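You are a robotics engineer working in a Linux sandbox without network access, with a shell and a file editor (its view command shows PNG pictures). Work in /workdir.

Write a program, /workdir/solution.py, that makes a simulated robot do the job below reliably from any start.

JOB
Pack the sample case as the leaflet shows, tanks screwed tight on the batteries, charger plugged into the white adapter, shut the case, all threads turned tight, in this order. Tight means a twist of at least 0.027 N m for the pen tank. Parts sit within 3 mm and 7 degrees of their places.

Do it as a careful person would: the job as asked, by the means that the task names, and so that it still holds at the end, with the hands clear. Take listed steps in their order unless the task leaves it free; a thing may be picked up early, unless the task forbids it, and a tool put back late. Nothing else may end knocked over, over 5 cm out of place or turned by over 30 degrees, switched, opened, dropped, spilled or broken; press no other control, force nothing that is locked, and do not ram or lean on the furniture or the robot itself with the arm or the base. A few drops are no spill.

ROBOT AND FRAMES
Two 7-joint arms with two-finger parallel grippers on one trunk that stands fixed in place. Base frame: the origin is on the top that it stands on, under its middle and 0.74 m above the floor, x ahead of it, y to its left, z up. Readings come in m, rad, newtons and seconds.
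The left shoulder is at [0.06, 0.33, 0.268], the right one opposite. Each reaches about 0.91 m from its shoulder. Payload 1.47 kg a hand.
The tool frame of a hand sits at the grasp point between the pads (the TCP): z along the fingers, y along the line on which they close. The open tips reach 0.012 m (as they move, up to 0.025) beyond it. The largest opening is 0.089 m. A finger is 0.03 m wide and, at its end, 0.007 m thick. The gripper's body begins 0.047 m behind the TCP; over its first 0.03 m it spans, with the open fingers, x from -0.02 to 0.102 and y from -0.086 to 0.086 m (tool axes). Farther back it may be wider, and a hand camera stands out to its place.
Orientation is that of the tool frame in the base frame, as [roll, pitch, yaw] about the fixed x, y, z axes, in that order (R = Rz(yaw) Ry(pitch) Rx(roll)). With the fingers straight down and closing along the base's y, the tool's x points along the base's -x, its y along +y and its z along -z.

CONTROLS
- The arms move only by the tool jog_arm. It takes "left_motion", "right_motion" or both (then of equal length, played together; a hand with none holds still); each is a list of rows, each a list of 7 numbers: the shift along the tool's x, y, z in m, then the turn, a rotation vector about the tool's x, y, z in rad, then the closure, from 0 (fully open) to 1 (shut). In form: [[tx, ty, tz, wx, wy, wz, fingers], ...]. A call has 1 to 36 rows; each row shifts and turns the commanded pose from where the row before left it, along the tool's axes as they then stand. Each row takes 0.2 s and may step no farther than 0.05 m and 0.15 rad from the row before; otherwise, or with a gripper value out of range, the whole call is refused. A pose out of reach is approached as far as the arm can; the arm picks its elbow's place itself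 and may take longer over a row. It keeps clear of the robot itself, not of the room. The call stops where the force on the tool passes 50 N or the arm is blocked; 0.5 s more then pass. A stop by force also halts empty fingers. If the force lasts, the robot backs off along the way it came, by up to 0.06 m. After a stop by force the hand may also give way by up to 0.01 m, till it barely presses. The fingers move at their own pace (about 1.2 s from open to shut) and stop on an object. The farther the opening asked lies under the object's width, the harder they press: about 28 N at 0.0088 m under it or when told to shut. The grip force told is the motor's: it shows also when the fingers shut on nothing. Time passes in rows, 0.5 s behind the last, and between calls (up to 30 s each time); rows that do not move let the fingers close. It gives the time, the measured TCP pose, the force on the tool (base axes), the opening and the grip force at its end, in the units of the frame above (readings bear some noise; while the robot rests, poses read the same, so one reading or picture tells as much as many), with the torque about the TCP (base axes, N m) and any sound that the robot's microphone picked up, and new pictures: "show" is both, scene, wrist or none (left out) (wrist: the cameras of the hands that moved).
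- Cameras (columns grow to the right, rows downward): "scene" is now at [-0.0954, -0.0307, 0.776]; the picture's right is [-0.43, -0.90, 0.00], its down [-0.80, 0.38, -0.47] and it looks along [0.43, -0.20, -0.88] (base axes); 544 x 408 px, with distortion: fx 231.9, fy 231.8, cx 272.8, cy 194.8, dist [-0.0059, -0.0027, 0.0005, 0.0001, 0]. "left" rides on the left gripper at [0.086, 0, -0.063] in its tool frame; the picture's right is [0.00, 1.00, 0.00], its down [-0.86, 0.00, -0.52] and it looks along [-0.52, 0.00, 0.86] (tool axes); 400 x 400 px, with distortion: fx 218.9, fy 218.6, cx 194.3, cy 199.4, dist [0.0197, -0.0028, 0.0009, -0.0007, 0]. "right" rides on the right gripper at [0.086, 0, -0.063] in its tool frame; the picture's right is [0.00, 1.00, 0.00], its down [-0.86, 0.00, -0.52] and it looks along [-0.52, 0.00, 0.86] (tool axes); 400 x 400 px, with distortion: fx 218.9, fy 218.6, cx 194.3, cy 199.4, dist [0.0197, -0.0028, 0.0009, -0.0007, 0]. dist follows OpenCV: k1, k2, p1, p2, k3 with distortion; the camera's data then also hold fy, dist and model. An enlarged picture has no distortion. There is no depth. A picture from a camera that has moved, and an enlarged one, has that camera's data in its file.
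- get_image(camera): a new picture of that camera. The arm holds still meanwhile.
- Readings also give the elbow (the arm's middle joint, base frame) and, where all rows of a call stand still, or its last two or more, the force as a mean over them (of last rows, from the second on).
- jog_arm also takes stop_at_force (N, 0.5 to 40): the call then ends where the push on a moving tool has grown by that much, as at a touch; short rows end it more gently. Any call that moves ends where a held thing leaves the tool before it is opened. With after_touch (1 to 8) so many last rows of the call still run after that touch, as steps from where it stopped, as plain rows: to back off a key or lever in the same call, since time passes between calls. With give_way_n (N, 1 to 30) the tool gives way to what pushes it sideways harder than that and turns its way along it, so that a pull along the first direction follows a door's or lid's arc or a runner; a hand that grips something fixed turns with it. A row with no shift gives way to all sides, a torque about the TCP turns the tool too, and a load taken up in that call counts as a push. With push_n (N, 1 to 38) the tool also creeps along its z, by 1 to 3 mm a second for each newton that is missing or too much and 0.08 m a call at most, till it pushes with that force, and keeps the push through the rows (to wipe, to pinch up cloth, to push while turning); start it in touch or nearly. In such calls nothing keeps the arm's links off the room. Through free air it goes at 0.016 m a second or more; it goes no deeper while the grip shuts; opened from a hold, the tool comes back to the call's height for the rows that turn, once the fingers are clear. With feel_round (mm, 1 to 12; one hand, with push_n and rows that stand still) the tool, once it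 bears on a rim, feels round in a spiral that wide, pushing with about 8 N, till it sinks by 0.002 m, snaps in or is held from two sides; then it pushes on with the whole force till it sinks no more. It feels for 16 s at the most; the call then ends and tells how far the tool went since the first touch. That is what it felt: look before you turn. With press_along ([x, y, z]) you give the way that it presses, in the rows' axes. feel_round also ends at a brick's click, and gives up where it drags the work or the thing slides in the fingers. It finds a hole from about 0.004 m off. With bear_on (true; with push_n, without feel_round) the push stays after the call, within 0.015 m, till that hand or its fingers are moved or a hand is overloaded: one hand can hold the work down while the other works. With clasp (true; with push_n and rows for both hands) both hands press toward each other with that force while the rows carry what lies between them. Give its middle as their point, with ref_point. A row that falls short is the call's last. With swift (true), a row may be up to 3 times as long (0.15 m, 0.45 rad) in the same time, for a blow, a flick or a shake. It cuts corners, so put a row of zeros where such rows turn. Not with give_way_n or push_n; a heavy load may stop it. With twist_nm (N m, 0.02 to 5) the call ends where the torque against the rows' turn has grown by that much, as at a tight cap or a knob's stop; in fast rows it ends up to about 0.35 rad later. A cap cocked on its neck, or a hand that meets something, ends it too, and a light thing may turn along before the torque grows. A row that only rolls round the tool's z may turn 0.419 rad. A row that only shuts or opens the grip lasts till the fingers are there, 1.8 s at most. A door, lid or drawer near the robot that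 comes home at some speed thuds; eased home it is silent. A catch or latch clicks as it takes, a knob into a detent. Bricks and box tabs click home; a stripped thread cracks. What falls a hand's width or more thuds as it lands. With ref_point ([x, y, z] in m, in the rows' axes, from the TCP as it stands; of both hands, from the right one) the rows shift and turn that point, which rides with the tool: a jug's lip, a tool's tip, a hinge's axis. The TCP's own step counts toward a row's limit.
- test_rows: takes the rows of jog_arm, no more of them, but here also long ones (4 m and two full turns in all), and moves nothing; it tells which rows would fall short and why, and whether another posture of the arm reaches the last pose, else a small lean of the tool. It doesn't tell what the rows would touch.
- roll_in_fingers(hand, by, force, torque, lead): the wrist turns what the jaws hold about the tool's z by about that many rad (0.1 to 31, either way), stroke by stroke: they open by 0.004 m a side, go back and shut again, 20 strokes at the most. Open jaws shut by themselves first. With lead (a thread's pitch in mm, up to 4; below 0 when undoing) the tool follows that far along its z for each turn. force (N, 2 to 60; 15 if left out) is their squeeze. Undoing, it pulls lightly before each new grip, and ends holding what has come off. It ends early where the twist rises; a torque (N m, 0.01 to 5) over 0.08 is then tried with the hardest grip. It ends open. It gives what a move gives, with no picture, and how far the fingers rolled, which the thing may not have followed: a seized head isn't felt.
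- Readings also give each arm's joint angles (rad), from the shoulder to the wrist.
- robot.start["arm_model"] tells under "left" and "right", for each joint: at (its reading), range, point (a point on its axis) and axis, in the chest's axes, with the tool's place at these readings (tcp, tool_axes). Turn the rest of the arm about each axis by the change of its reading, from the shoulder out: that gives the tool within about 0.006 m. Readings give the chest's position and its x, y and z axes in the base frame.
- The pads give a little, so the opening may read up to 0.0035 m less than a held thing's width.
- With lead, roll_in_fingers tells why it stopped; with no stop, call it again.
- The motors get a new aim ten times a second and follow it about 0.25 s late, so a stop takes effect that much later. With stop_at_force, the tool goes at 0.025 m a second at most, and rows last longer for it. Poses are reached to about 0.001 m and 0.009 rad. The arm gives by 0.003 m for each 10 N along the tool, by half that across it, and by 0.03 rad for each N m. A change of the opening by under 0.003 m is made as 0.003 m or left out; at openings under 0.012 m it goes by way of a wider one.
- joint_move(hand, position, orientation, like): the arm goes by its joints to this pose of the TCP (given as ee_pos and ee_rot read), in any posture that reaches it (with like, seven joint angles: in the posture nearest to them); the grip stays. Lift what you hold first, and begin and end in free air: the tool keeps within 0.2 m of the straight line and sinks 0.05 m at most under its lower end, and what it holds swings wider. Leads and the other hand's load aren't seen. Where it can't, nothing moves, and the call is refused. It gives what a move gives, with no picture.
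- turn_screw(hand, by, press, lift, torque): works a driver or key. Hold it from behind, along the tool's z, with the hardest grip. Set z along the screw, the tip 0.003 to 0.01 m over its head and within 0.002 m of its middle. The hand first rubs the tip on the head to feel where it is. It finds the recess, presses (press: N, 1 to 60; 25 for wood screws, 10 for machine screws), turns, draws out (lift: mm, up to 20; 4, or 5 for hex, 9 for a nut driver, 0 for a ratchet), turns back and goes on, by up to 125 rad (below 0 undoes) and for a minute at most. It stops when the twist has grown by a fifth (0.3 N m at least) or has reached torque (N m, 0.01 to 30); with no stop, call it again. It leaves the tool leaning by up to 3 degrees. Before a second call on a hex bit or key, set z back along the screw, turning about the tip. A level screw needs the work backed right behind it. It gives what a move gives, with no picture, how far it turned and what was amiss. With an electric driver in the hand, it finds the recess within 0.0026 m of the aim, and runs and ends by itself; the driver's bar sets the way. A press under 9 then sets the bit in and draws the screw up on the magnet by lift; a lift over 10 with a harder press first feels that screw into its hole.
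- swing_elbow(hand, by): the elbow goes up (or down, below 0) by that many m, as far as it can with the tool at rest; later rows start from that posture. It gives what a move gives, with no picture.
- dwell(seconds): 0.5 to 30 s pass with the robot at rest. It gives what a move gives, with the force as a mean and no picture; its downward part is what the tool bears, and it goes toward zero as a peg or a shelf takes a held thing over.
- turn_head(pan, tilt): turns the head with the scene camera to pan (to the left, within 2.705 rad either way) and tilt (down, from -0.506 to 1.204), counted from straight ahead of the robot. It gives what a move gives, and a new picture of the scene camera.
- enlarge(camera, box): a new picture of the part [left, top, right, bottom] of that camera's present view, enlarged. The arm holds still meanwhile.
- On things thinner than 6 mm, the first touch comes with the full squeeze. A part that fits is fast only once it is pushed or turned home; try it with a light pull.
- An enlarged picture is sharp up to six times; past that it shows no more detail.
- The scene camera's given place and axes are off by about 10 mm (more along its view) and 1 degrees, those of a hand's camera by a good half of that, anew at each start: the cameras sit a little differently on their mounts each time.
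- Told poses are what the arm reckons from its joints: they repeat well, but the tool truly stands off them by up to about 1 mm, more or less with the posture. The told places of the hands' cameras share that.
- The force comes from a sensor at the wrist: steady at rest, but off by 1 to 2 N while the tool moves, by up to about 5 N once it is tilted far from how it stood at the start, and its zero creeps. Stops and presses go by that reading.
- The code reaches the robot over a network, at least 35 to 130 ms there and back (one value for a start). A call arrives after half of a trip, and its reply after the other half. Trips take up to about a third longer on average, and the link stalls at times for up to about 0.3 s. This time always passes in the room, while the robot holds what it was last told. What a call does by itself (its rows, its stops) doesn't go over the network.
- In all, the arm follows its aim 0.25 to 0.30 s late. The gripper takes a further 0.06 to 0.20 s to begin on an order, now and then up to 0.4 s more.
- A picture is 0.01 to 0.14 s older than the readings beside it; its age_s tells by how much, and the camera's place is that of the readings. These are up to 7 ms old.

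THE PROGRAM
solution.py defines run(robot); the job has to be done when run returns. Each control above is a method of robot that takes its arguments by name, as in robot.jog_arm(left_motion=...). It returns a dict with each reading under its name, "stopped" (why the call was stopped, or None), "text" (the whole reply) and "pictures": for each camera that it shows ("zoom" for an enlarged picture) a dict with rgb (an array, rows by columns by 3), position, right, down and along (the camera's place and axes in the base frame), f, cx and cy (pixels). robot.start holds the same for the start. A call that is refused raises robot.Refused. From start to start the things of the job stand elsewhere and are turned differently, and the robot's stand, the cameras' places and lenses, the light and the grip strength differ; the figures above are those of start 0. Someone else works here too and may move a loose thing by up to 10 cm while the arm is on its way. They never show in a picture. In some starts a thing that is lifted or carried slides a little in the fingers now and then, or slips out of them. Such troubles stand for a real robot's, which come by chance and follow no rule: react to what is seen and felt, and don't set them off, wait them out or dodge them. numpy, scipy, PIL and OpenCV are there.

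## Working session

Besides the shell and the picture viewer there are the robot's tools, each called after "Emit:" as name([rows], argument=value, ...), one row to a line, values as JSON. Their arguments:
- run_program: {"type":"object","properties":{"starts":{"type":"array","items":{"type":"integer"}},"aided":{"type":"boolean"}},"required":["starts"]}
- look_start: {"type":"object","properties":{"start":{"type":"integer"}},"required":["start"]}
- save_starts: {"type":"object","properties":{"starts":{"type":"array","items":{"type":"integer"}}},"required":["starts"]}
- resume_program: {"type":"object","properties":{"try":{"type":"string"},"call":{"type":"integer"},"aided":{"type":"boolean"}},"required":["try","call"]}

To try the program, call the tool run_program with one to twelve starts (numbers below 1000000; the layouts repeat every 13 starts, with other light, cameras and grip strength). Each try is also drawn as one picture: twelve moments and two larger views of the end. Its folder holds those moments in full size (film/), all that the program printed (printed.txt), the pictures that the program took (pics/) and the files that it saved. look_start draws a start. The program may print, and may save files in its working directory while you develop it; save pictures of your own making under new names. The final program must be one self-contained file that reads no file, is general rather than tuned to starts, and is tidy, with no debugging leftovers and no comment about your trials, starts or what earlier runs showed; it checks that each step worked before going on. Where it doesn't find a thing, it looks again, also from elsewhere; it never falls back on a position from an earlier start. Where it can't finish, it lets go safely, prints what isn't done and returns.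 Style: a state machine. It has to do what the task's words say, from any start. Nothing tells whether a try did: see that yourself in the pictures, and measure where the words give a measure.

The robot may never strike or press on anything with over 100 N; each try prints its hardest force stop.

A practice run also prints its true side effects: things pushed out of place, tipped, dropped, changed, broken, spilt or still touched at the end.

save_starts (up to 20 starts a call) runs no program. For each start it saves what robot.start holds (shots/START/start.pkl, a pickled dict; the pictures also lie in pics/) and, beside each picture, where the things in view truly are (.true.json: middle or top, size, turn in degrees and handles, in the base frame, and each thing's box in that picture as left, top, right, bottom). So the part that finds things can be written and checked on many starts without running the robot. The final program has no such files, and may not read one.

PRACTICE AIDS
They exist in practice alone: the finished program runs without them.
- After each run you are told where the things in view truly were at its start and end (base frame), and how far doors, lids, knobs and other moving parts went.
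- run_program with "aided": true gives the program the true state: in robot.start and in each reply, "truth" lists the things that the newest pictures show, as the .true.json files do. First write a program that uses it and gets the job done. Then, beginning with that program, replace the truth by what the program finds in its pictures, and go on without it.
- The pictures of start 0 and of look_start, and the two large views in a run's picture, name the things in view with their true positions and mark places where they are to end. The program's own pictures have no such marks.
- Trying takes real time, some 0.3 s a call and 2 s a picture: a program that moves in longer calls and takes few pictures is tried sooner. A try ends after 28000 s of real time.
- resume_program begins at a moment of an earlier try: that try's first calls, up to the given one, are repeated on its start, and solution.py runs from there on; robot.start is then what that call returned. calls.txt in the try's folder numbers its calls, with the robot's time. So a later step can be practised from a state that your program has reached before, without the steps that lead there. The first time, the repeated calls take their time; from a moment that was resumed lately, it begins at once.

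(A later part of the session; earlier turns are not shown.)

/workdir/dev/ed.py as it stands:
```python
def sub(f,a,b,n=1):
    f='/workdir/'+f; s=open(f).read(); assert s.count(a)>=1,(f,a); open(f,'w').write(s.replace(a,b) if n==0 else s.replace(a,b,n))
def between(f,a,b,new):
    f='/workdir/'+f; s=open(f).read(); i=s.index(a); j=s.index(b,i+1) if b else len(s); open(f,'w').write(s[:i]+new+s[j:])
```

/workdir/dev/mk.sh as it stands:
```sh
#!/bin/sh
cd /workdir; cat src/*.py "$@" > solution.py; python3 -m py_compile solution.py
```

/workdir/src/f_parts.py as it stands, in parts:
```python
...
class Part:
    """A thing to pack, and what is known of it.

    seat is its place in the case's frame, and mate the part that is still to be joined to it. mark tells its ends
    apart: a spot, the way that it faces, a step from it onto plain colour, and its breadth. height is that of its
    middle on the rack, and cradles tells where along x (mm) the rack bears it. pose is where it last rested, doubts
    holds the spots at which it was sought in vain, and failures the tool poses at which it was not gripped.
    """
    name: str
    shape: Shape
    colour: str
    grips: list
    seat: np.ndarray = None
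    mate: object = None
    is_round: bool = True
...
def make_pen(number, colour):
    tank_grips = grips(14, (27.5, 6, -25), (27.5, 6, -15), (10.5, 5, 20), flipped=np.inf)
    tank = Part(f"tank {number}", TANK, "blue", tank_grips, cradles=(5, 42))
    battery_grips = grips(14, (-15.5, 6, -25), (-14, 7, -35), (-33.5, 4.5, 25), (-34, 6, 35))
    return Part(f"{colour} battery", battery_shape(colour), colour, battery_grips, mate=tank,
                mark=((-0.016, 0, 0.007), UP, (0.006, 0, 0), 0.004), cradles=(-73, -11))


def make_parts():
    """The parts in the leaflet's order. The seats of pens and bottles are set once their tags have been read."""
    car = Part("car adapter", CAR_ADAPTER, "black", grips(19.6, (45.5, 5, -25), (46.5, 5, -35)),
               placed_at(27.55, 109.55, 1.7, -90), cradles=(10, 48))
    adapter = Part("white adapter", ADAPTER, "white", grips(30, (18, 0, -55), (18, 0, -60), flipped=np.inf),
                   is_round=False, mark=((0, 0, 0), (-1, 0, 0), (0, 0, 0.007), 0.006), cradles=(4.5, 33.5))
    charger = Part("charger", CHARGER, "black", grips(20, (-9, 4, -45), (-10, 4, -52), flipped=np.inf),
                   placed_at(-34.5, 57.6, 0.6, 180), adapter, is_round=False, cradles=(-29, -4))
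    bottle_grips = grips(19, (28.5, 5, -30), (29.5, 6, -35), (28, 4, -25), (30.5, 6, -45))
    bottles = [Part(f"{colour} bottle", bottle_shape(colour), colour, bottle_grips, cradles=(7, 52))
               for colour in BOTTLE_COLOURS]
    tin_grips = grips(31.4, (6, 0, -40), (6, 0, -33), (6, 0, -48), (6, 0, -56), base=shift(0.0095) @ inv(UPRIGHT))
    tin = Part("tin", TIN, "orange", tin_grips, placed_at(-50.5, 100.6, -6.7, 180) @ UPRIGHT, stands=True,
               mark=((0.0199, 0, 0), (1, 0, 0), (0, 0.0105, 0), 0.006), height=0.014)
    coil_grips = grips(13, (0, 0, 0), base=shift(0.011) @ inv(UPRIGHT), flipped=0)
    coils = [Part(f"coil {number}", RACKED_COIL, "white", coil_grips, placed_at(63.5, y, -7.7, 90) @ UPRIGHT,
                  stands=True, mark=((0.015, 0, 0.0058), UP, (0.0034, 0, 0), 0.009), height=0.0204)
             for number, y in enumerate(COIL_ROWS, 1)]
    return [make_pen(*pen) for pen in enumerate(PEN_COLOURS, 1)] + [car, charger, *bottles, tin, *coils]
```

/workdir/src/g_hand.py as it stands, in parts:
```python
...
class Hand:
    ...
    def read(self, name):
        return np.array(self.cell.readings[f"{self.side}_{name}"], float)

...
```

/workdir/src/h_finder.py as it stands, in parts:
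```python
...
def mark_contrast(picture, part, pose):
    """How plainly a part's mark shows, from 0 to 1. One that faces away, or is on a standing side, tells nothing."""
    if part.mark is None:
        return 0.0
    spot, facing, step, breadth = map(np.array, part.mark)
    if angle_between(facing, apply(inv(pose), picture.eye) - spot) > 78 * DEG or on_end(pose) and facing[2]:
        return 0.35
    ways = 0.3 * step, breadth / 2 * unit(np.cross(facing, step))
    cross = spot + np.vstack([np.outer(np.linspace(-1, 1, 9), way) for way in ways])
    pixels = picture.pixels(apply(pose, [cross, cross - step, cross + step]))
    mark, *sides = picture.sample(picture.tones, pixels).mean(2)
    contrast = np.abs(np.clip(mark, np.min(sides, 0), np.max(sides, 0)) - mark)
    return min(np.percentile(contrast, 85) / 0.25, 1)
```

```bash
cd /workdir && python3 - <<'E'
exec(open('dev/ed.py').read())
sub('src/h_finder.py','spot, facing, step, breadth = map(np.array, part.mark)','spot, facing, step, breadth, plain = map(np.array, part.mark)')
sub('src/h_finder.py','return min(np.percentile(contrast, 85) / 0.25, 1)','return min(np.percentile(contrast, 85) / plain, 1)')
sub('src/f_parts.py','(0.006, 0, 0), 0.004), cradles','(0.006, 0, 0), 0.004, 0.25), cradles')
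sub('src/f_parts.py','(0, 0, 0.007), 0.006), cradles','(0, 0, 0.007), 0.006, 0.25), cradles')
sub('src/f_parts.py','(0, 0.0105, 0), 0.006), height','(0, 0.0105, 0), 0.006, 0.08), height')
sub('src/f_parts.py','(0.0034, 0, 0), 0.009), height','(0.0034, 0, 0), 0.009, 0.25), height')
sub('src/f_parts.py','''    apart: a spot, the way that it faces, a step from it onto plain colour, and its breadth. height is that of its
    middle on the rack, and cradles tells where along x (mm) the rack bears it. pose is where it last rested, doubts
    holds the spots at which it was sought in vain, and failures the tool poses at which it was not gripped.''',
'''    apart: a spot, the way that it faces, a step from it onto plain colour, its breadth and its contrast. height is
    that of its middle on the rack, and cradles tells where along x (mm) the rack bears it. pose is where it last
    rested, doubts holds the spots at which it was sought in vain, and failures the tool poses at which it was not
    gripped.''')
E
cat dev/t43.py; cat dev/t34.py
```

```text
# pinpoint replay on all saved pairs of runs: t43.py RUN[,RUN] [starts]   (env N=name filter)
exec(open('/workdir/dev/t29.py').read())
import re
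Cell.note=lambda *a:0
for run in sys.argv[1].split(','):
  for f in sorted(glob.glob(f'/workdir/runs/{run}_start*/log.txt')):
    r=f.split('/')[-2]
    if sys.argv[2:] and r[-2:] not in sys.argv[2:]: continue
    T=open(f).read().split('\n'); name=None; seen=set()
    for l in T:
        m=re.match(r'\s+v\d+ find (.*?) \[',l)
        if m: name=m.group(1)
        m=re.match(r'\s+v(\d+) pinpoint (.*)',l)
        if not m or m.group(1) in seen or os.environ.get('N','') not in name: continue
        seen.add(m.group(1)); n=int(m.group(1)); (d0,p0),(d1,p1)=view(r,n-1),view(r,n)
        c0,c=cell_of(d0),cell_of(d1); c.case_known=True; c.lid_angle=98*DEG; fd=Finder(c)
        try: part=next(q for q in c.parts if q.name==name); q0=next(q for q in c0.parts if q.name==name)
        except StopIteration: continue
        part.shape=COIL if part.shape is RACKED_COIL else part.shape; part.pose=q0.pose; part.known=False
        if part.pose is None: continue
        views=[(p0,c0.screen(q0)),(p1,c.screen(part))]; t0=time.time()
        found=[x for h in fd.deep_hunches(views,part) for x in fd.examine(views,part,h,ANYHOW)]
        merit,pose=likeliest(part,found)
        mid=apply(pose,part.shape.middle) if pose is not None else part.centre
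        t=min(d1['truth'],key=lambda t:np.linalg.norm(mid-t['centre']))
        b=max(found,key=lambda c:c[0])[2] if found else None; E={}
        for m_,k_,p_ in sorted(found,key=lambda c:-c[0]):
            if abs(p_[:3,0]@pose[:3,0])>.8 and np.linalg.norm(apply(p_-pose,part.shape.middle))<.01: E.setdefault('+' if p_[:3,0]@pose[:3,0]>0 else '-','%.2f/%.2f'%(m_,k_))
        print(r,n,name,E.get('+'),E.get('-'),'yaw',t.get('yaw'),'%.0f'%(heading(pose[:3,0])/DEG) if pose is not None else '','merit %.2f'%merit,t['name'][:14],((mid-t['centre'])*1e3).round(1),'tilt',t.get('tilt'),'vs %.0f'%np.degrees(np.arccos(pose[2,0])) if pose is not None else '','%.0fs'%(time.time()-t0),flush=True)
exec(open('/workdir/dev/ov.py').read())
ims=[]; run=sys.argv[1]; VS=[int(x) for x in os.environ.get('VS','7,8,9').split(',')]
for s in map(int,sys.argv[2:]):
    Rb.start=L(f'/workdir/shots/{s%13}/start.pkl'); m=Packer(Rb); c=m.cell; f=m.finder; N=[]; Cell.note=lambda self,*a: N.append(a); vs=[]; t0=time.time()
    for n in VS:
        d,p=view(f'{run}_start{s}',n)
        for k,(tool,op,name,hold) in d['hands'].items():
            c.readings[k+'_ee_pos']=tool[:3,3]; c.readings[k+'_ee_rot']=Rotation.from_matrix(tool[:3,:3]).as_euler('xyz'); c.readings[k+'_grip_width']=op
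        if not c.case_known: f.find_case(p)
        h=c.screen(margin=2*MM); f.note_bare(p,h); vs.append((p,h))
    f.find_parts(vs,GOOD_MERIT,os.environ.get('ANY') is None); o=truth(s); out=''; mer={a[1]:a[2] for a in N if a[0]=='find'}
    for p in c.parts:
        if not p.known: out+=' %s:MISSING%s'%(p.name,mer[p.name][:1]); continue
        T=min((o[b]@T for n,(b,T) in BOARD.items() if n==p.name or n[:4]==p.name[:4] and n[:4] in('tank','coil')),key=lambda T:np.linalg.norm(T[:3,3]-p.pose[:3,3]))
        e=np.linalg.norm(apply(T,p.shape.middle)-p.centre)*1e3; a=angle_between(T[:3,0],p.pose[:3,0])/DEG
        out+=' %s %.2f'%(p.name[:2],mer[p.name][0])+('(%.0fmm %.0f°)'%(e,a) if e>4 or a>5 else '')+('/%.2f'%mer[p.name][1] if p.name[:2] in('ca','ch') else '')
    print(s,[a[1:3] for a in N if a[0]=='tags'][0] if os.environ.get('T') else '',out,'%.0fs'%(time.time()-t0),flush=True)
```

```bash
cd /workdir && dev/mk.sh && (N=tin timeout 560 python3 dev/t43.py 037,038 > /tmp/t43_tin.txt 2>&1 &) ; timeout 560 python3 dev/sim.py 0 1 2 3 2>&1 | tail -20; sleep 5; cat /tmp/t43_tin.txt
```

```text
    try: return f(self)
                ~^^^^^^
  File "<string>", line 2352, in plug_in
  File "<string>", line 2053, in plug_in
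  File "<string>", line 2031, in sight_plug
  File "<string>", line 1686, in mark_contrast
AttributeError: 'Pic' object has no attribute 'pixels'
Traceback (most recent call last):
  File "/workdir/dev/sim.py", line 90, in <module>
    with contextlib.redirect_stdout(sys.stdout if V else io.StringIO()): m.run()
                                                                         ~~~~~^^
  File "<string>", line 2200, in run
  File "/workdir/dev/sim.py", line 76, in g
    try: return f(self)
                ~^^^^^^
  File "<string>", line 2352, in plug_in
  File "<string>", line 2053, in plug_in
  File "<string>", line 2031, in sight_plug
  File "<string>", line 1686, in mark_contrast
AttributeError: 'Pic' object has no attribute 'pixels'
037_start58 98 tin 0.87/1.00 0.87/0.35 yaw 93.0 -67 merit 0.87 seal tin [-0.1  0.1  0.8] tilt 0 vs 1 7s
```

```bash
cd /workdir && sed -n 1,100p dev/sim.py | cut -c1-220; cat /tmp/t43_tin.txt
```

```text
# offline kinematic mock: python3 dev/sim.py LAYOUTS [drop=NAME seed=N v=1]
exec(open('/workdir/dev/dv.py').read())
import traceback
OPT=dict(a.split('=') for a in sys.argv[1:] if '=' in a); V=int(OPT.get('v',0)); W={}
class Pic:
    def __init__(s,h): s.eye=(h.tool@h.mount)[:3,3]
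class Fake:
    class Refused(Exception): pass
    def __init__(s,n):
        s.start=L(f'/workdir/shots/{n}/start.pkl'); s.arm={k:Arm(s.start,k) for k in('left','right')}; s.q={k:np.array(s.start[k+'_joint angles']) for k in s.arm}; s.w={k:FULL_OPENING for k in s.arm}; s.n=0; s.tools={k:t
    def reply(s,k,**x):
        s.n+=1; T=s.tools[k]; h=W['m'].cell.hands[k]
        if h.part and h.part.name==OPT.get('drop','').replace('_',' ') and not W['dropped'] and T[2,3]>.07 and W['R'].random()<.35:
            p=h.part; p.shape=COIL if p.shape is RACKED_COIL else p.shape; R=W['R']; st=p.stances(); st=st[int(OPT['st'])] if 'st' in OPT else st[R.integers(len(st))]
            for _ in range(99):
                at=T[:3,3]*(1,1,0)+np.r_[R.normal(0,.04,2),0]; at[2]=.026*(box_distance(W['case'],(.09,.126,1),at)<0)
                P=shift(*at)@turn(z=R.uniform(-np.pi,np.pi))@p.shape.resting(st); c=p.shape.balls(P)
                if (ball_distance(W['m'].cell.clutter(p),c[:,:3])>c[:,3]+.004).all() and .12<at[0]<.43 and apply(inv(W['case']),at)[0]>-.07 or abs(apply(inv(W['case']),at)[1])>.17 and .12<at[0]<.43 and (ball_distance(W['
            W['true'][p]=P; W['dropped']=True; s.w[k]=0.; W['log'].append('DROP(%.2f %.2f %.2f x=%s)'%(*at,P[:3,0].round(1)))
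        return {k+'_ee_pos':T[:3,3].copy(),k+'_ee_rot':Rotation.from_matrix(T[:3,:3]).as_euler('xyz'),k+'_joint angles':s.q[k],k+'_grip_width':s.w[k],'stopped':None,**x}
    def jog_arm(s,**a):
        k='left' if 'left_motion' in a else 'right'; h=W['m'].cell.hands[k]; x={}
        for r in a[k+'_motion']:
            assert np.linalg.norm(r[:3])<=.05 and np.linalg.norm(r[3:6])<=.15,r
            s.tools[k]=s.tools[k]@nudge(np.eye(4),np.array(r[:6])); q,ok=s.arm[k].solve(s.tools[k],s.q[k][None],6); s.q[k]=q[0]
            if not ok[0]: x['out of reach']='mock'; s.tools[k]=s.arm[k].tool(q[0]); break
            s.w[k]=FULL_OPENING*(1-r[6]) if r[6]<1 else W.pop('width',s.w[k] if h.part else 0.)
        g=h.planner(walls=ROOM if W['state'] in('shut','open_lid') else None).clearance(s.q[k][None],True)[0]
        if g<W['gap'][0]: W['gap']=(g,W['state'],W['m'].part and W['m'].part.name)
        return s.reply(k,**x)
    def joint_move(s,hand,position,orientation,like):
        s.q[hand]=np.array(like); s.tools[hand]=toolof({'_ee_pos':position,'_ee_rot':orientation},''); W['moves']+=1; return s.reply(hand)
    def roll_in_fingers(s,hand,**a): return {**s.reply(hand),'stopped':'asked','fingers rolled':0.}
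Cell.note=lambda self,*a: V and a[0] in('pick','detour','lid') and print('   ',*a)
Hand.look=lambda h,*a: Pic(h); Hand.overview=lambda h: Pic(h); Hand.calibrate=lambda h:0
Cell.measure_case=Cell.measure_held=lambda *a:0; Cell.sight=lambda c,p,h: h.held; check_seat=lambda *a:0
def _mr(c,p,*a):
    p.known=close_by(p.pose@shift(*p.shape.middle),p.alike(W['true'][p],p.pose)@shift(*p.shape.middle),.012,9)
    if not p.known: raise Trouble(p.name+' not where it was')
Cell.measure_resting=_mr
def _fc(f,p): f.cell.case=W['case']; f.cell.case_known=True; seats(f.cell)
def _pp(f,p): f.look_at(p.centre,(.18,.24,.32),0.,(3,10,18),(0,-45,45,-90,90,-135,135)); p.level_known=True
Finder.pinpoint=_pp
def _fp(f,views,m,on_racks=False):
    for p in f.missing():
        p.pose,p.known,p.level_known,p.on_rack=W['true'][p],True,on_racks,on_racks
        if on_racks: f.cell.racks[p]=p.rack()
def _nb(f,*a):
    o=W['o']; f.bare=(box_distance(o['L'],(.125,.11,1),f.table)>.005)&(box_distance(o['R'],(.125,.11,1),f.table)>.005)&(box_distance(o['case']@shift(-.03),(.12,.126,1),f.table)>.005)&(f.table[:,0]<.45)&(f.table[:,0]>.13)
def _fl(f):
    f.look_at(apply(f.cell.lid(75*DEG),(.12,0,0)),(.28,),heading(f.cell.case[:3,0]),(25,35)); f.cell.lid_angle=W['lid']
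Finder.find_case,Finder.find_parts,Finder.note_bare,Finder.find_lid=_fc,_fp,_nb,_fl
_g=Hand.grasp
def _grasp(h,p,T,w): W['width']=w-.3*MM; _g(h,p,T,w)
Hand.grasp=_grasp
_r=Hand.release
def _rel(h,g): W['true'][h.part]=h.held; _r(h,g)
Hand.release=_rel
_mv=Hand.move
def _move(h,goal,speed=.1,**o):
    by=sys._getframe(1).f_code.co_name; f=o.get('stop_at_force'); back={'put_down':8,'place':1,'shut_lid':6}.get(by) if f else None
    if by=='plug_in' and f and f>10: h.cell.sounds.append('snap'); back=14
    if by=='shut_lid' and f: h.cell.sounds.append('click')
    if by=='start_thread':
        if f: _mv(h,shift(*.004*h.held[:3,0])@goal); return True
    if back: _mv(h,raised(goal,back*MM)); return True
    return _mv(h,goal,speed,**o)
Hand.move=_move
PenShop.strain=lambda s,a,u,f,n: f
def _wrap(name):
    f=getattr(Packer,name)
    def g(self):
        W['state']=name; t=time.time()
        if name=='open_lid': W['lid']=92*DEG; W['log'].append('OPEN')
        if V: print(name.upper(),self.part and self.part.name)
        try: return f(self)
        except Trouble as e: W['log'].append(f'{name}!{e}'); raise
        except Exception: traceback.print_exc(); raise
        finally:
            if name=='pick':
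                h=self.cell.holder(self.part); W['log'].append(self.part.name[:3]+':'+(h.side[0] if h else '-')+('*' if h and h.set_down else ''))
            if name=='put_down': W['log'].append('down')
            if time.time()-t>15: W['log'].append('[%s %.0fs]'%(name,time.time()-t))
    setattr(Packer,name,g)
for _s in State:
    if _s.name not in('PLAN','END'): _wrap(_s.name.lower())
import io,contextlib
for s in [int(a) for a in sys.argv[1:] if '=' not in a]:
    t0=time.time(); r=Fake(s%13); m=Packer(r); o=truth(s); W.update(m=m,o=o,case=o['case'],lid=(72 if s%13==8 else 99)*DEG,log=[],gap=(1,),moves=0,dropped=False,R=np.random.default_rng(s+100*int(OPT.get('seed',0))),true=
    with contextlib.redirect_stdout(sys.stdout if V else io.StringIO()): m.run()
    log=W['log']
    if 'drop' in OPT:
        k=next((i for i,x in enumerate(log) if x.startswith('DROP')),0); log=[x for i,x in enumerate(log) if i>=k and (i<k+7 or '!' in x)]
    print(s,'OK' if m.is_shut else 'FAIL',' '.join(log),'| gap %.0f %s'%(W['gap'][0]*1e3,W['gap'][1:]),'calls',r.n,'moves',W['moves'],'%.0fs'%(time.time()-t0),flush=True)
037_start58 98 tin 0.87/1.00 0.87/0.35 yaw 93.0 -67 merit 0.87 seal tin [-0.1  0.1  0.8] tilt 0 vs 1 7s
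037_start58 103 tin 0.90/0.35 0.90/0.25 yaw 129.0 -162 merit 0.90 seal tin [-1.   0.3 -1.3] tilt 180 vs 175 8s
```

```bash
cd /workdir && sed -i 's/check_seat=lambda \*a:0$/check_seat=lambda *a:0; mark_contrast=lambda *a:1/' dev/sim.py && timeout 570 python3 dev/sim.py 0 1 2 3 4 5 6 7 8 9 10 11 12 2>&1 | tail -20; cat /tmp/t43_tin.txt
```

```text
0 OK tan:r whi:r tan:r pur:r car:r whi:r* down whi:l cha:l red:r yel:r gre:r bro:r tin:l coi:l coi:l coi:r | gap 9 ('pick', 'white adapter') calls 421 moves 183 13s
1 OK tan:r whi:r tan:r pur:r car:r whi:l cha:l red:r yel:r gre:r bro:r tin:l coi:r coi:r coi:r | gap 12 ('place', 'charger') calls 393 moves 165 12s
2 OK tan:r whi:r tan:r pur:r car:r whi:l cha:r red:r yel:r gre:r bro:r tin:r coi:l coi:r coi:r | gap 7 ('pick', 'charger') calls 417 moves 189 14s
3 OK tan:r whi:r tan:r pur:r car:r whi:l cha:l red:r yel:r gre:r bro:r tin:l coi:l coi:l coi:r | gap 12 ('place', 'charger') calls 410 moves 182 11s
4 OK tan:r whi:r tan:r pur:r car:r whi:l cha:l red:r yel:r gre:r bro:r tin:l coi:l coi:r coi:r | gap 12 ('place', 'charger') calls 396 moves 168 12s
5 OK tan:r whi:r tan:r pur:r car:r whi:l cha:l red:r yel:r gre:r bro:r tin:l coi:l coi:l coi:r | gap 12 ('place', 'charger') calls 389 moves 161 11s
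6 OK tan:r whi:r tan:r pur:r car:r whi:l cha:l red:r yel:r gre:r bro:r tin:l coi:l coi:r coi:r | gap 11 ('pick', 'green bottle') calls 390 moves 162 12s
7 OK tan:r whi:r tan:r pur:r car:r whi:l cha:l red:r yel:r gre:r bro:r tin:l coi:r coi:r coi:r | gap 12 ('place', 'charger') calls 396 moves 168 11s
8 OK OPEN tan:r whi:r tan:r pur:r car:l whi:l cha:l red:r yel:r gre:r bro:r tin:l coi:l coi:l coi:l | gap 7 ('place', 'tin') calls 406 moves 172 11s
9 OK tan:r whi:r tan:r pur:r car:r whi:l cha:l red:r yel:r gre:r bro:r tin:l coi:l coi:r coi:r | gap 12 ('place', 'charger') calls 408 moves 180 11s
10 OK tan:r whi:r tan:r pur:r car:r whi:l cha:l red:r yel:r gre:r bro:r tin:l coi:l coi:l coi:l | gap 10 ('pick', 'charger') calls 405 moves 177 11s
11 OK tan:r whi:r tan:r pur:r car:r whi:l cha:l red:r yel:r gre:r bro:r tin:l coi:l coi:l coi:r | gap 8 ('pick', 'car adapter') calls 388 moves 160 11s
12 OK tan:r whi:r tan:r pur:r car:r whi:l cha:l red:r yel:r gre:r bro:r tin:l coi:l coi:r coi:r | gap 12 ('place', 'charger') calls 397 moves 169 12s
037_start58 98 tin 0.87/1.00 0.87/0.35 yaw 93.0 -67 merit 0.87 seal tin [-0.1  0.1  0.8] tilt 0 vs 1 7s
037_start58 103 tin 0.90/0.35 0.90/0.25 yaw 129.0 -162 merit 0.90 seal tin [-1.   0.3 -1.3] tilt 180 vs 175 8s
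037_start59 92 tin 0.79/0.35 0.77/0.35 yaw 170.0 90 merit 0.79 seal tin [-0.2  0.6 -0.3] tilt 88 vs 87 8s
037_start64 172 tin 0.83/1.00 0.89/0.35 yaw 90.0 -24 merit 0.83 seal tin [-0.1  0.2  0.3] tilt 0 vs 4 7s
037_start64 176 tin 0.83/0.81 0.87/0.35 yaw 91.0 -12 merit 0.83 seal tin [-0.4 -0.4  0.3] tilt 0 vs 6 8s
038_start65 121 tin 0.86/0.35 0.85/0.04 yaw -131.0 160 merit 0.86 seal tin [-0.4  0.8 -1.8] tilt 180 vs 175 8s
038_start65 129 tin 0.90/0.44 0.82/0.35 yaw -105.0 178 merit 0.90 seal tin [0.1 0.9 0.7] tilt 0 vs 3 8s
038_start67 100 tin 0.80/1.00 0.81/0.35 yaw -142.0 -51 merit 0.80 seal tin [-0.3 -0.3  0.5] tilt 0 vs 1 8s
```

```bash
cd /workdir && dev/mk.sh dev/probe.py
```

```text
(no output)
```

Emit:
run_program(starts=[69,70,76,77,78,79,80,81,84,85,87,99], aided=true)

```text
start 69: the program ran to its end; ended at 905 s after 578 calls; force stops 0; side effects: none; picture: runs/040_start69/film.png
truly, at the start (base frame, m): sample case middle [0.253, -0.228, 0.013], turned 96.0 degrees; white pen battery middle [0.307, -0.537, 0.02], turned 164.0 degrees; purple pen battery middle [0.259, -0.523, 0.02], turned 164.0 degrees; vanilla sample bottle middle [0.124, -0.59, 0.02], turned -106.0 degrees; white mains adapter middle [0.126, 0.004, 0.02], turned 84.0 degrees; car adapter middle [0.131, 0.103, 0.02], turned 174.0 degrees; seal tin middle [0.289, 0.119, 0.014], turned 84.0 degrees; pen tank middle [0.322, 0.003, 0.02], turned 174.0 degrees; pen tank middle [0.273, 0.008, 0.02], turned 174.0 degrees; plug-in charger middle [0.2, -0.003, 0.02], turned 84.0 degrees; parts board middle [0.223, 0.07, 0.009], turned 84.0 degrees; sample case lid middle [0.136, -0.239, 0.113], turned to 97.1 degrees (shut 0.0, open 100.0)
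truly, at the end (base frame, m): sample case middle [0.253, -0.228, 0.013], turned 96.0 degrees; tobacco sample bottle middle [0.224, -0.331, 0.026], turned -84.0 degrees; menthol sample bottle middle [0.22, -0.293, 0.026], turned -84.0 degrees; vanilla sample bottle middle [0.216, -0.255, 0.026], turned -84.0 degrees; seal tin middle [0.192, -0.133, 0.029], turned 90.0 degrees; pen tank middle [0.317, -0.223, 0.025], turned 6.0 degrees; parts board middle [0.197, -0.538, 0.009], turned 74.0 degrees
truly, parts that move: sample case lid turns from 0 (shut) to 100 (open) degrees: 97.1 at the start, -0 to 97.3 on the way, -0 at the end
The case is packed and shut.

start 70: the program ran to its end; ended at 847 s after 568 calls; force stops 0; side effects: none; picture: runs/040_start70/film.png
truly, at the start (base frame, m): sample case middle [0.268, -0.283, 0.013], turned 94.0 degrees; white pen battery middle [0.319, -0.595, 0.02], turned 162.0 degrees; purple pen battery middle [0.272, -0.58, 0.02], turned 162.0 degrees; tobacco sample bottle middle [0.151, -0.594, 0.02], turned -108.0 degrees; menthol sample bottle middle [0.182, -0.499, 0.02], turned -108.0 degrees; vanilla sample bottle middle [0.135, -0.641, 0.02], turned -108.0 degrees; cherry sample bottle middle [0.166, -0.546, 0.02], turned -108.0 degrees; white mains adapter middle [0.144, -0.022, 0.02], turned 81.0 degrees; car adapter middle [0.154, 0.077, 0.02], turned 171.0 degrees; spare coil middle [0.217, 0.043, 0.02], turned 81.0 degrees; spare coil middle [0.223, 0.083, 0.02], turned 81.0 degrees; spare coil middle [0.229, 0.122, 0.02], turned 81.0 degrees; seal tin middle [0.312, 0.084, 0.014], turned 81.0 degrees; pen tank middle [0.34, -0.033, 0.02], turned 171.0 degrees; pen tank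 middle [0.29, -0.025, 0.02], turned 171.0 degrees; plug-in charger middle [0.218, -0.033, 0.02], turned 81.0 degrees
truly, at the end (base frame, m): sample case middle [0.268, -0.283, 0.013], turned 94.0 degrees; tobacco sample bottle middle [0.236, -0.386, 0.026], turned -86.0 degrees; menthol sample bottle middle [0.234, -0.348, 0.026], turned -86.0 degrees; vanilla sample bottle middle [0.231, -0.31, 0.026], turned -86.0 degrees; spare coil middle [0.329, -0.224, 0.03], turned -5.0 degrees; seal tin middle [0.212, -0.185, 0.029], turned 85.0 degrees; pen tank middle [0.332, -0.281, 0.025], turned 4.0 degrees; pen tank middle [0.3, -0.283, 0.025], turned 4.0 degrees; plug-in charger middle [0.242, -0.227, 0.027], turned 93.0 degrees; parts board middle [0.21, -0.592, 0.009], turned 72.0 degrees
The case is packed and shut.

start 76: the program ran to its end; ended at 935 s after 583 calls; force stops 0; side effects: none; picture: runs/040_start76/film.png
truly, at the start (base frame, m): sample case middle [0.276, -0.28, 0.013], turned 85.0 degrees; white pen battery middle [0.334, -0.551, 0.02], turned -178.0 degrees; purple pen battery middle [0.284, -0.553, 0.02], turned -178.0 degrees; tobacco sample bottle middle [0.175, -0.608, 0.02], turned -88.0 degrees; menthol sample bottle middle [0.171, -0.508, 0.02], turned -88.0 degrees; vanilla sample bottle middle [0.176, -0.658, 0.02], turned -88.0 degrees; cherry sample bottle middle [0.173, -0.558, 0.02], turned -88.0 degrees; white mains adapter middle [0.156, -0.053, 0.02], turned 105.0 degrees; car adapter middle [0.126, 0.041, 0.02], turned -165.0 degrees; spare coil middle [0.197, 0.035, 0.02], turned 105.0 degrees; spare coil middle [0.176, 0.113, 0.02], turned 105.0 degrees; seal tin middle [0.268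, 0.111, 0.014], turned 105.0 degrees; pen tank middle [0.34, 0.015, 0.02], turned -165.0 degrees; pen tank middle [0.291, 0.002, 0.02], turned -165.0 degrees; plug-in charger middle [0.228, -0.034, 0.02], turned 105.0 degrees; sample case leaflet middle [-0.029, -0.624, 0.133], turned 89.0 degrees
truly, at the end (base frame, m): sample case middle [0.276, -0.28, 0.013], turned 85.0 degrees; tobacco sample bottle middle [0.229, -0.377, 0.026], turned -95.0 degrees; menthol sample bottle middle [0.232, -0.339, 0.026], turned -94.0 degrees; vanilla sample bottle middle [0.235, -0.301, 0.026], turned -95.0 degrees; pen tank middle [0.339, -0.287, 0.025], turned -5.0 degrees; parts board middle [0.23, -0.586, 0.009], turned 92.0 degrees; sample case leaflet middle [-0.029, -0.624, 0.133], turned 89.0 degrees
truly, parts that move: sample case lid turns from 0 (shut) to 100 (open) degrees: 96.3 at the start, -0 to 96.5 on the way, -0 at the end
The case is packed and shut.

start 77: the program ran to its end; ended at 965 s after 601 calls; force stops 0; side effects: none; picture: runs/040_start77/film.png
truly, at the start (base frame, m): sample case middle [0.277, -0.243, 0.013], turned 90.0 degrees; white pen battery middle [0.285, -0.481, 0.02], turned -174.0 degrees; purple pen battery middle [0.235, -0.486, 0.02], turned -174.0 degrees; tobacco sample bottle middle [0.13, -0.549, 0.02], turned -84.0 degrees; menthol sample bottle middle [0.12, -0.449, 0.02], turned -84.0 degrees; vanilla sample bottle middle [0.135, -0.598, 0.02], turned -84.0 degrees; cherry sample bottle middle [0.125, -0.499, 0.02], turned -84.0 degrees; white mains adapter middle [0.14, -0.006, 0.02], turned 92.0 degrees; car adapter middle [0.132, 0.092, 0.02], turned -178.0 degrees; spare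 coil middle [0.199, 0.071, 0.02], turned 92.0 degrees; spare coil middle [0.198, 0.111, 0.02], turned 92.0 degrees; spare coil middle [0.196, 0.151, 0.02], turned 92.0 degrees; seal tin middle [0.285, 0.13, 0.014], turned 92.0 degrees; pen tank middle [0.335, 0.02, 0.02], turned -178.0 degrees; pen tank middle [0.285, 0.018, 0.02], turned -178.0 degrees; plug-in charger middle [0.214, -0.003, 0.02], turned 92.0 degrees
truly, at the end (base frame, m): sample case middle [0.277, -0.243, 0.013], turned 90.0 degrees; tobacco sample bottle middle [0.239, -0.344, 0.026], turned -90.0 degrees; menthol sample bottle middle [0.239, -0.305, 0.026], turned -89.0 degrees; vanilla sample bottle middle [0.238, -0.267, 0.026], turned -90.0 degrees; pen tank middle [0.341, -0.245, 0.025], turned 0.0 degrees; parts board middle [0.184, -0.523, 0.009], turned 96.0 degrees
The case is packed and shut.

start 78: the program ran to its end; ended at 1176 s after 713 calls; force stops 0; side effects: none; picture: runs/040_start78/film.png
truly, at the start (base frame, m): sample case middle [0.294, -0.224, 0.013], turned 75.0 degrees; white pen battery middle [0.31, -0.514, 0.02], turned -157.0 degrees; purple pen battery middle [0.264, -0.534, 0.02], turned -157.0 degrees; cherry sample bottle middle [0.162, -0.579, 0.02], turned -67.0 degrees; white mains adapter middle [0.178, -0.044, 0.02], turned 93.0 degrees; car adapter middle [0.168, 0.054, 0.02], turned -177.0 degrees; spare coil middle [0.236, 0.034, 0.02], turned 93.0 degrees; spare coil middle [0.234, 0.074, 0.02], turned 93.0 degrees; spare coil middle [0.232, 0.114, 0.02], turned 93.0 degrees; seal tin middle [0.321, 0.093, 0.014], turned 93.0 degrees; pen tank middle [0.372, -0.016, 0.02], turned -177.0 degrees; pen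 tank middle [0.322, -0.018, 0.02], turned -177.0 degrees; plug-in charger middle [0.252, -0.04, 0.02], turned 93.0 degrees; parts board middle [0.264, 0.035, 0.009], turned 93.0 degrees; sample case lid middle [0.179, -0.194, 0.113], turned to 98.0 degrees (shut 0.0, open 100.0)
truly, at the end (base frame, m): sample case middle [0.294, -0.224, 0.013], turned 75.0 degrees; purple pen battery middle [0.307, -0.301, 0.025], turned 165.0 degrees; tobacco sample bottle middle [0.231, -0.311, 0.026], turned -105.0 degrees; menthol sample bottle middle [0.24, -0.275, 0.026], turned -105.0 degrees; vanilla sample bottle middle [0.251, -0.238, 0.026], turned -105.0 degrees; seal tin middle [0.272, -0.114, 0.029], turned 78.0 degrees; pen tank middle [0.356, -0.243, 0.025], turned -15.0 degrees; pen tank middle [0.325, -0.234, 0.025], turned -15.0 degrees; parts board middle [0.226, -0.584, 0.009], turned 113.0 degrees; sample case leaflet middle [-0.059, -0.635, 0.133], turned 91.0 degrees
truly, parts that move: sample case lid turns from 0 (shut) to 100 (open) degrees: 98 at the start, 98 to 98.4 on the way, 98.4 at the end
PICK: the right hand did not get hold of the white battery
PLACE: the coil 1 slipped out of the left hand
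The case is packed and shut.

start 79: the program ran to its end; ended at 850 s after 546 calls; force stops 0; side effects: none; picture: runs/040_start79/film.png
truly, at the start (base frame, m): sample case middle [0.268, -0.287, 0.013], turned 93.0 degrees; white pen battery middle [0.34, -0.525, 0.02], turned 175.0 degrees; purple pen battery middle [0.29, -0.521, 0.02], turned 175.0 degrees; tobacco sample bottle middle [0.176, -0.563, 0.02], turned -95.0 degrees; menthol sample bottle middle [0.184, -0.463, 0.02], turned -95.0 degrees; vanilla sample bottle middle [0.172, -0.613, 0.02], turned -95.0 degrees; cherry sample bottle middle [0.18, -0.513, 0.02], turned -95.0 degrees; white mains adapter middle [0.126, -0.019, 0.02], turned 97.0 degrees; car adapter middle [0.109, 0.078, 0.02], turned -173.0 degrees; spare coil middle [0.178, 0.063, 0.02], turned 97.0 degrees; spare coil middle [0.173, 0.103, 0.02], turned 97.0 degrees; spare coil middle [0.168, 0.142, 0.02], turned 97.0 degrees; seal tin middle [0.259, 0.128, 0.014], turned 97.0 degrees; pen tank middle [0.317, 0.023, 0.02], turned -173.0 degrees; pen tank middle [0.268, 0.017, 0.02], turned -173.0 degrees; plug-in charger middle [0.199, -0.01, 0.02], turned 97.0 degrees
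truly, at the end (base frame, m): sample case middle [0.268, -0.287, 0.013], turned 93.0 degrees; tobacco sample bottle middle [0.234, -0.389, 0.026], turned -88.0 degrees; menthol sample bottle middle [0.233, -0.351, 0.026], turned -87.0 degrees; vanilla sample bottle middle [0.231, -0.313, 0.026], turned -87.0 degrees; pen tank middle [0.332, -0.287, 0.025], turned 3.0 degrees; parts board middle [0.233, -0.547, 0.009], turned 85.0 degrees
The case is packed and shut.

start 80: the program ran to its end; ended at 908 s after 600 calls; force stops 0; side effects: none; picture: runs/040_start80/film.png
truly, at the start (base frame, m): sample case middle [0.277, -0.225, 0.013], turned 58.0 degrees; white pen battery middle [0.4, -0.577, 0.02], turned 165.0 degrees; purple pen battery middle [0.352, -0.564, 0.02], turned 165.0 degrees; tobacco sample bottle middle [0.231, -0.585, 0.02], turned -105.0 degrees; menthol sample bottle middle [0.257, -0.488, 0.02], turned -105.0 degrees; vanilla sample bottle middle [0.218, -0.633, 0.02], turned -105.0 degrees; cherry sample bottle middle [0.244, -0.537, 0.02], turned -105.0 degrees; white mains adapter middle [0.141, 0.022, 0.02], turned 84.0 degrees; car adapter middle [0.147, 0.121, 0.02], turned 174.0 degrees; spare coil middle [0.211, 0.091, 0.02], turned 84.0 degrees; spare coil middle [0.215, 0.13, 0.02], turned 84.0 degrees; spare coil middle [0.219, 0.17, 0.02], turned 84.0 degrees; seal tin middle [0.304, 0.136, 0.014], turned 84.0 degrees; pen tank middle [0.337, 0.021, 0.02], turned 174.0 degrees; pen tank middle [0.287, 0.026, 0.02], turned 174.0 degrees; plug-in charger middle [0.215, 0.015, 0.02], turned 84.0 degrees
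truly, at the end (base frame, m): sample case middle [0.277, -0.225, 0.013], turned 58.0 degrees; tobacco sample bottle middle [0.191, -0.29, 0.026], turned -122.0 degrees; menthol sample bottle middle [0.211, -0.258, 0.026], turned -122.0 degrees; vanilla sample bottle middle [0.231, -0.225, 0.026], turned -122.0 degrees; seal tin middle [0.288, -0.114, 0.029], turned 52.0 degrees; pen tank middle [0.331, -0.261, 0.025], turned -32.0 degrees; parts board middle [0.29, -0.58, 0.009], turned 75.0 degrees; sample case leaflet middle [-0.046, -0.633, 0.133], turned 88.0 degrees
The case is packed and shut.

start 81: the program ran to its end; ended at 915 s after 596 calls; force stops 0; side effects: none; picture: runs/040_start81/film.png
truly, at the start (base frame, m): sample case middle [0.281, -0.243, 0.013], turned 84.0 degrees; white pen battery middle [0.332, -0.58, 0.02], turned 152.0 degrees; purple pen battery middle [0.288, -0.557, 0.02], turned 152.0 degrees; white mains adapter middle [0.162, -0.039, 0.02], turned 92.0 degrees; car adapter middle [0.153, 0.06, 0.02], turned -178.0 degrees; spare coil middle [0.221, 0.039, 0.02], turned 92.0 degrees; spare coil middle [0.22, 0.079, 0.02], turned 92.0 degrees; spare coil middle [0.218, 0.119, 0.02], turned 92.0 degrees; seal tin middle [0.307, 0.097, 0.014], turned 92.0 degrees; pen tank middle [0.356, -0.013, 0.02], turned -178.0 degrees; pen tank middle [0.306, -0.015, 0.02], turned -178.0 degrees; plug-in charger middle [0.236, -0.036, 0.02], turned 92.0 degrees; parts board middle [0.249, 0.04, 0.009], turned 92.0 degrees; sample case lid middle [0.16, -0.229, 0.112], turned to 100.0 degrees (shut 0.0, open 100.0)
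truly, at the end (base frame, m): sample case middle [0.281, -0.243, 0.013], turned 84.0 degrees; tobacco sample bottle middle [0.231, -0.337, 0.026], turned -96.0 degrees; menthol sample bottle middle [0.235, -0.3, 0.026], turned -96.0 degrees; vanilla sample bottle middle [0.24, -0.263, 0.026], turned -96.0 degrees; seal tin middle [0.243, -0.136, 0.029], turned 85.0 degrees; pen tank middle [0.344, -0.251, 0.025], turned -7.0 degrees; pen tank middle [0.313, -0.248, 0.025], turned -7.0 degrees; plug-in charger middle [0.266, -0.183, 0.027], turned 84.0 degrees; parts board middle [0.225, -0.558, 0.009], turned 62.0 degrees
truly, parts that move: sample case lid turns from 0 (shut) to 100 (open) degrees: 100 at the start, -0 to 100 on the way, -0 at the end
The case is packed and shut.

start 84: the program ran to its end; ended at 883 s after 579 calls; force stops 0; side effects: none; picture: runs/040_start84/film.png
truly, at the start (base frame, m): sample case middle [0.281, -0.251, 0.013], turned 115.0 degrees; white pen battery middle [0.301, -0.567, 0.02], turned 166.0 degrees; purple pen battery middle [0.253, -0.555, 0.02], turned 166.0 degrees; tobacco sample bottle middle [0.133, -0.577, 0.02], turned -104.0 degrees; menthol sample bottle middle [0.157, -0.48, 0.02], turned -104.0 degrees; vanilla sample bottle middle [0.12, -0.625, 0.02], turned -104.0 degrees; cherry sample bottle middle [0.145, -0.528, 0.02], turned -104.0 degrees; white mains adapter middle [0.162, 0.0, 0.02], turned 88.0 degrees; car adapter middle [0.161, 0.099, 0.02], turned 178.0 degrees; spare coil middle [0.227, 0.072, 0.02], turned 88.0 degrees; spare coil middle [0.228, 0.112, 0.02], turned 88.0 degrees; spare coil middle [0.23, 0.152, 0.02], turned 88.0 degrees; seal tin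 middle [0.317, 0.124, 0.014], turned 88.0 degrees; pen tank middle [0.358, 0.011, 0.02], turned 178.0 degrees; pen tank middle [0.308, 0.013, 0.02], turned 178.0 degrees; plug-in charger middle [0.236, -0.003, 0.02], turned 88.0 degrees
truly, at the end (base frame, m): sample case middle [0.281, -0.251, 0.013], turned 115.0 degrees; tobacco sample bottle middle [0.288, -0.358, 0.026], turned -65.0 degrees; menthol sample bottle middle [0.271, -0.324, 0.026], turned -65.0 degrees; vanilla sample bottle middle [0.255, -0.289, 0.026], turned -65.0 degrees; spare coil middle [0.305, -0.15, 0.03], turned 23.0 degrees; spare coil middle [0.293, -0.126, 0.03], turned 23.0 degrees; spare coil middle [0.315, -0.173, 0.03], turned 22.0 degrees; seal tin middle [0.193, -0.181, 0.029], turned 113.0 degrees; pen tank middle [0.311, -0.239, 0.025], turned 25.0 degrees; pen tank middle [0.339, -0.226, 0.025], turned 25.0 degrees; plug-in charger middle [0.236, -0.208, 0.027], turned 115.0 degrees; parts board middle [0.192, -0.571, 0.009], turned 76.0 degrees
The case is packed and shut.

start 85: the program ran to its end; ended at 891 s after 576 calls; force stops 0; side effects: none; picture: runs/040_start85/film.png
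truly, at the start (base frame, m): sample case middle [0.3, -0.206, 0.013], turned 88.0 degrees; white pen battery middle [0.353, -0.453, 0.02], turned -175.0 degrees; purple pen battery middle [0.303, -0.458, 0.02], turned -175.0 degrees; tobacco sample bottle middle [0.198, -0.519, 0.02], turned -85.0 degrees; menthol sample bottle middle [0.188, -0.42, 0.02], turned -85.0 degrees; vanilla sample bottle middle [0.203, -0.569, 0.02], turned -85.0 degrees; cherry sample bottle middle [0.193, -0.469, 0.02], turned -85.0 degrees; white mains adapter middle [0.154, 0.009, 0.02], turned 96.0 degrees; car adapter middle [0.139, 0.107, 0.02], turned -174.0 degrees; spare coil middle [0.208, 0.09, 0.02], turned 96.0 degrees; spare coil middle [0.204, 0.13, 0.02], turned 96.0 degrees; spare coil middle [0.199, 0.169, 0.02], turned 96.0 degrees; seal tin middle [0.289, 0.154, 0.014], turned 96.0 degrees; pen tank middle [0.346, 0.048, 0.02], turned -174.0 degrees; pen tank middle [0.296, 0.042, 0.02], turned -174.0 degrees; plug-in charger middle [0.228, 0.016, 0.02], turned 96.0 degrees
truly, at the end (base frame, m): sample case middle [0.3, -0.206, 0.013], turned 88.0 degrees; tobacco sample bottle middle [0.258, -0.305, 0.026], turned -92.0 degrees; menthol sample bottle middle [0.259, -0.267, 0.026], turned -92.0 degrees; vanilla sample bottle middle [0.26, -0.229, 0.026], turned -92.0 degrees; parts board middle [0.252, -0.494, 0.009], turned 95.0 degrees; sample case leaflet middle [-0.051, -0.613, 0.133], turned 87.0 degrees
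The case is packed and shut.

start 87: the program ran to its end; ended at 913 s after 574 calls; force stops 0; side effects: none; picture: runs/040_start87/film.png
truly, at the start (base frame, m): sample case middle [0.301, -0.258, 0.013], turned 77.0 degrees; white pen battery middle [0.329, -0.518, 0.02], turned -156.0 degrees; purple pen battery middle [0.283, -0.538, 0.02], turned -156.0 degrees; tobacco sample bottle middle [0.203, -0.631, 0.02], turned -66.0 degrees; menthol sample bottle middle [0.162, -0.54, 0.02], turned -66.0 degrees; vanilla sample bottle middle [0.224, -0.676, 0.02], turned -66.0 degrees; cherry sample bottle middle [0.183, -0.585, 0.02], turned -66.0 degrees; white mains adapter middle [0.136, 0.028, 0.02], turned 82.0 degrees; car adapter middle [0.144, 0.127, 0.02], turned 172.0 degrees; spare coil middle [0.208, 0.094, 0.02], turned 82.0 degrees; spare coil middle [0.213, 0.134, 0.02], turned 82.0 degrees; spare coil middle [0.218, 0.173, 0.02], turned 82.0 degrees; seal tin middle [0.302, 0.137, 0.014], turned 82.0 degrees; pen tank middle [0.332, 0.02, 0.02], turned 172.0 degrees; pen tank middle [0.282, 0.027, 0.02], turned 172.0 degrees; plug-in charger middle [0.21, 0.018, 0.02], turned 82.0 degrees
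truly, at the end (base frame, m): sample case middle [0.301, -0.258, 0.013], turned 77.0 degrees; tobacco sample bottle middle [0.241, -0.347, 0.026], turned -103.0 degrees; menthol sample bottle middle [0.249, -0.309, 0.026], turned -103.0 degrees; vanilla sample bottle middle [0.258, -0.272, 0.026], turned -103.0 degrees; cherry sample bottle middle [0.266, -0.234, 0.026], turned -104.0 degrees; seal tin middle [0.276, -0.148, 0.029], turned 69.0 degrees; pen tank middle [0.363, -0.273, 0.025], turned -13.0 degrees; pen tank middle [0.332, -0.267, 0.025], turned -13.0 degrees; plug-in charger middle [0.293, -0.196, 0.027], turned 77.0 degrees; parts board middle [0.246, -0.589, 0.009], turned 114.0 degrees; sample case leaflet middle [-0.047, -0.612, 0.133], turned 86.0 degrees
The case is packed and shut.

start 99: the program ran to its end; ended at 903 s after 578 calls; force stops 0; side effects: none; picture: runs/040_start99/film.png
truly, at the start (base frame, m): sample case middle [0.262, -0.259, 0.013], turned 99.0 degrees; white pen battery middle [0.402, -0.574, 0.02], turned 171.0 degrees; purple pen battery middle [0.352, -0.566, 0.02], turned 171.0 degrees; tobacco sample bottle middle [0.235, -0.6, 0.02], turned -99.0 degrees; menthol sample bottle middle [0.25, -0.501, 0.02], turned -99.0 degrees; vanilla sample bottle middle [0.227, -0.649, 0.02], turned -99.0 degrees; cherry sample bottle middle [0.242, -0.55, 0.02], turned -99.0 degrees; white mains adapter middle [0.224, -0.063, 0.02], turned 93.0 degrees; car adapter middle [0.213, 0.035, 0.02], turned -177.0 degrees; seal tin middle [0.366, 0.076, 0.014], turned 93.0 degrees; pen tank middle [0.417, -0.033, 0.02], turned -177.0 degrees; pen tank middle [0.367, -0.036, 0.02], turned -177.0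 degrees; plug-in charger middle [0.298, -0.059, 0.02], turned 93.0 degrees; sample case leaflet middle [-0.087, -0.625, 0.133], turned 91.0 degrees; parts board middle [0.309, 0.017, 0.009], turned 93.0 degrees; parts board middle [0.293, -0.588, 0.009], turned 81.0 degrees
truly, at the end (base frame, m): sample case middle [0.262, -0.259, 0.013], turned 99.0 degrees; tobacco sample bottle middle [0.239, -0.364, 0.026], turned -81.0 degrees; menthol sample bottle middle [0.233, -0.326, 0.026], turned -81.0 degrees; vanilla sample bottle middle [0.227, -0.289, 0.026], turned -81.0 degrees; seal tin middle [0.197, -0.167, 0.029], turned 102.0 degrees; pen tank middle [0.325, -0.251, 0.025], turned 9.0 degrees; pen tank middle [0.293, -0.256, 0.025], turned 9.0 degrees; parts board middle [0.293, -0.588, 0.009], turned 81.0 degrees
truly, parts that move: sample case lid turns from 0 (shut) to 100 (open) degrees: 72.3 at the start, -0 to 95.1 on the way, -0 at the end
The case is packed and shut.
```

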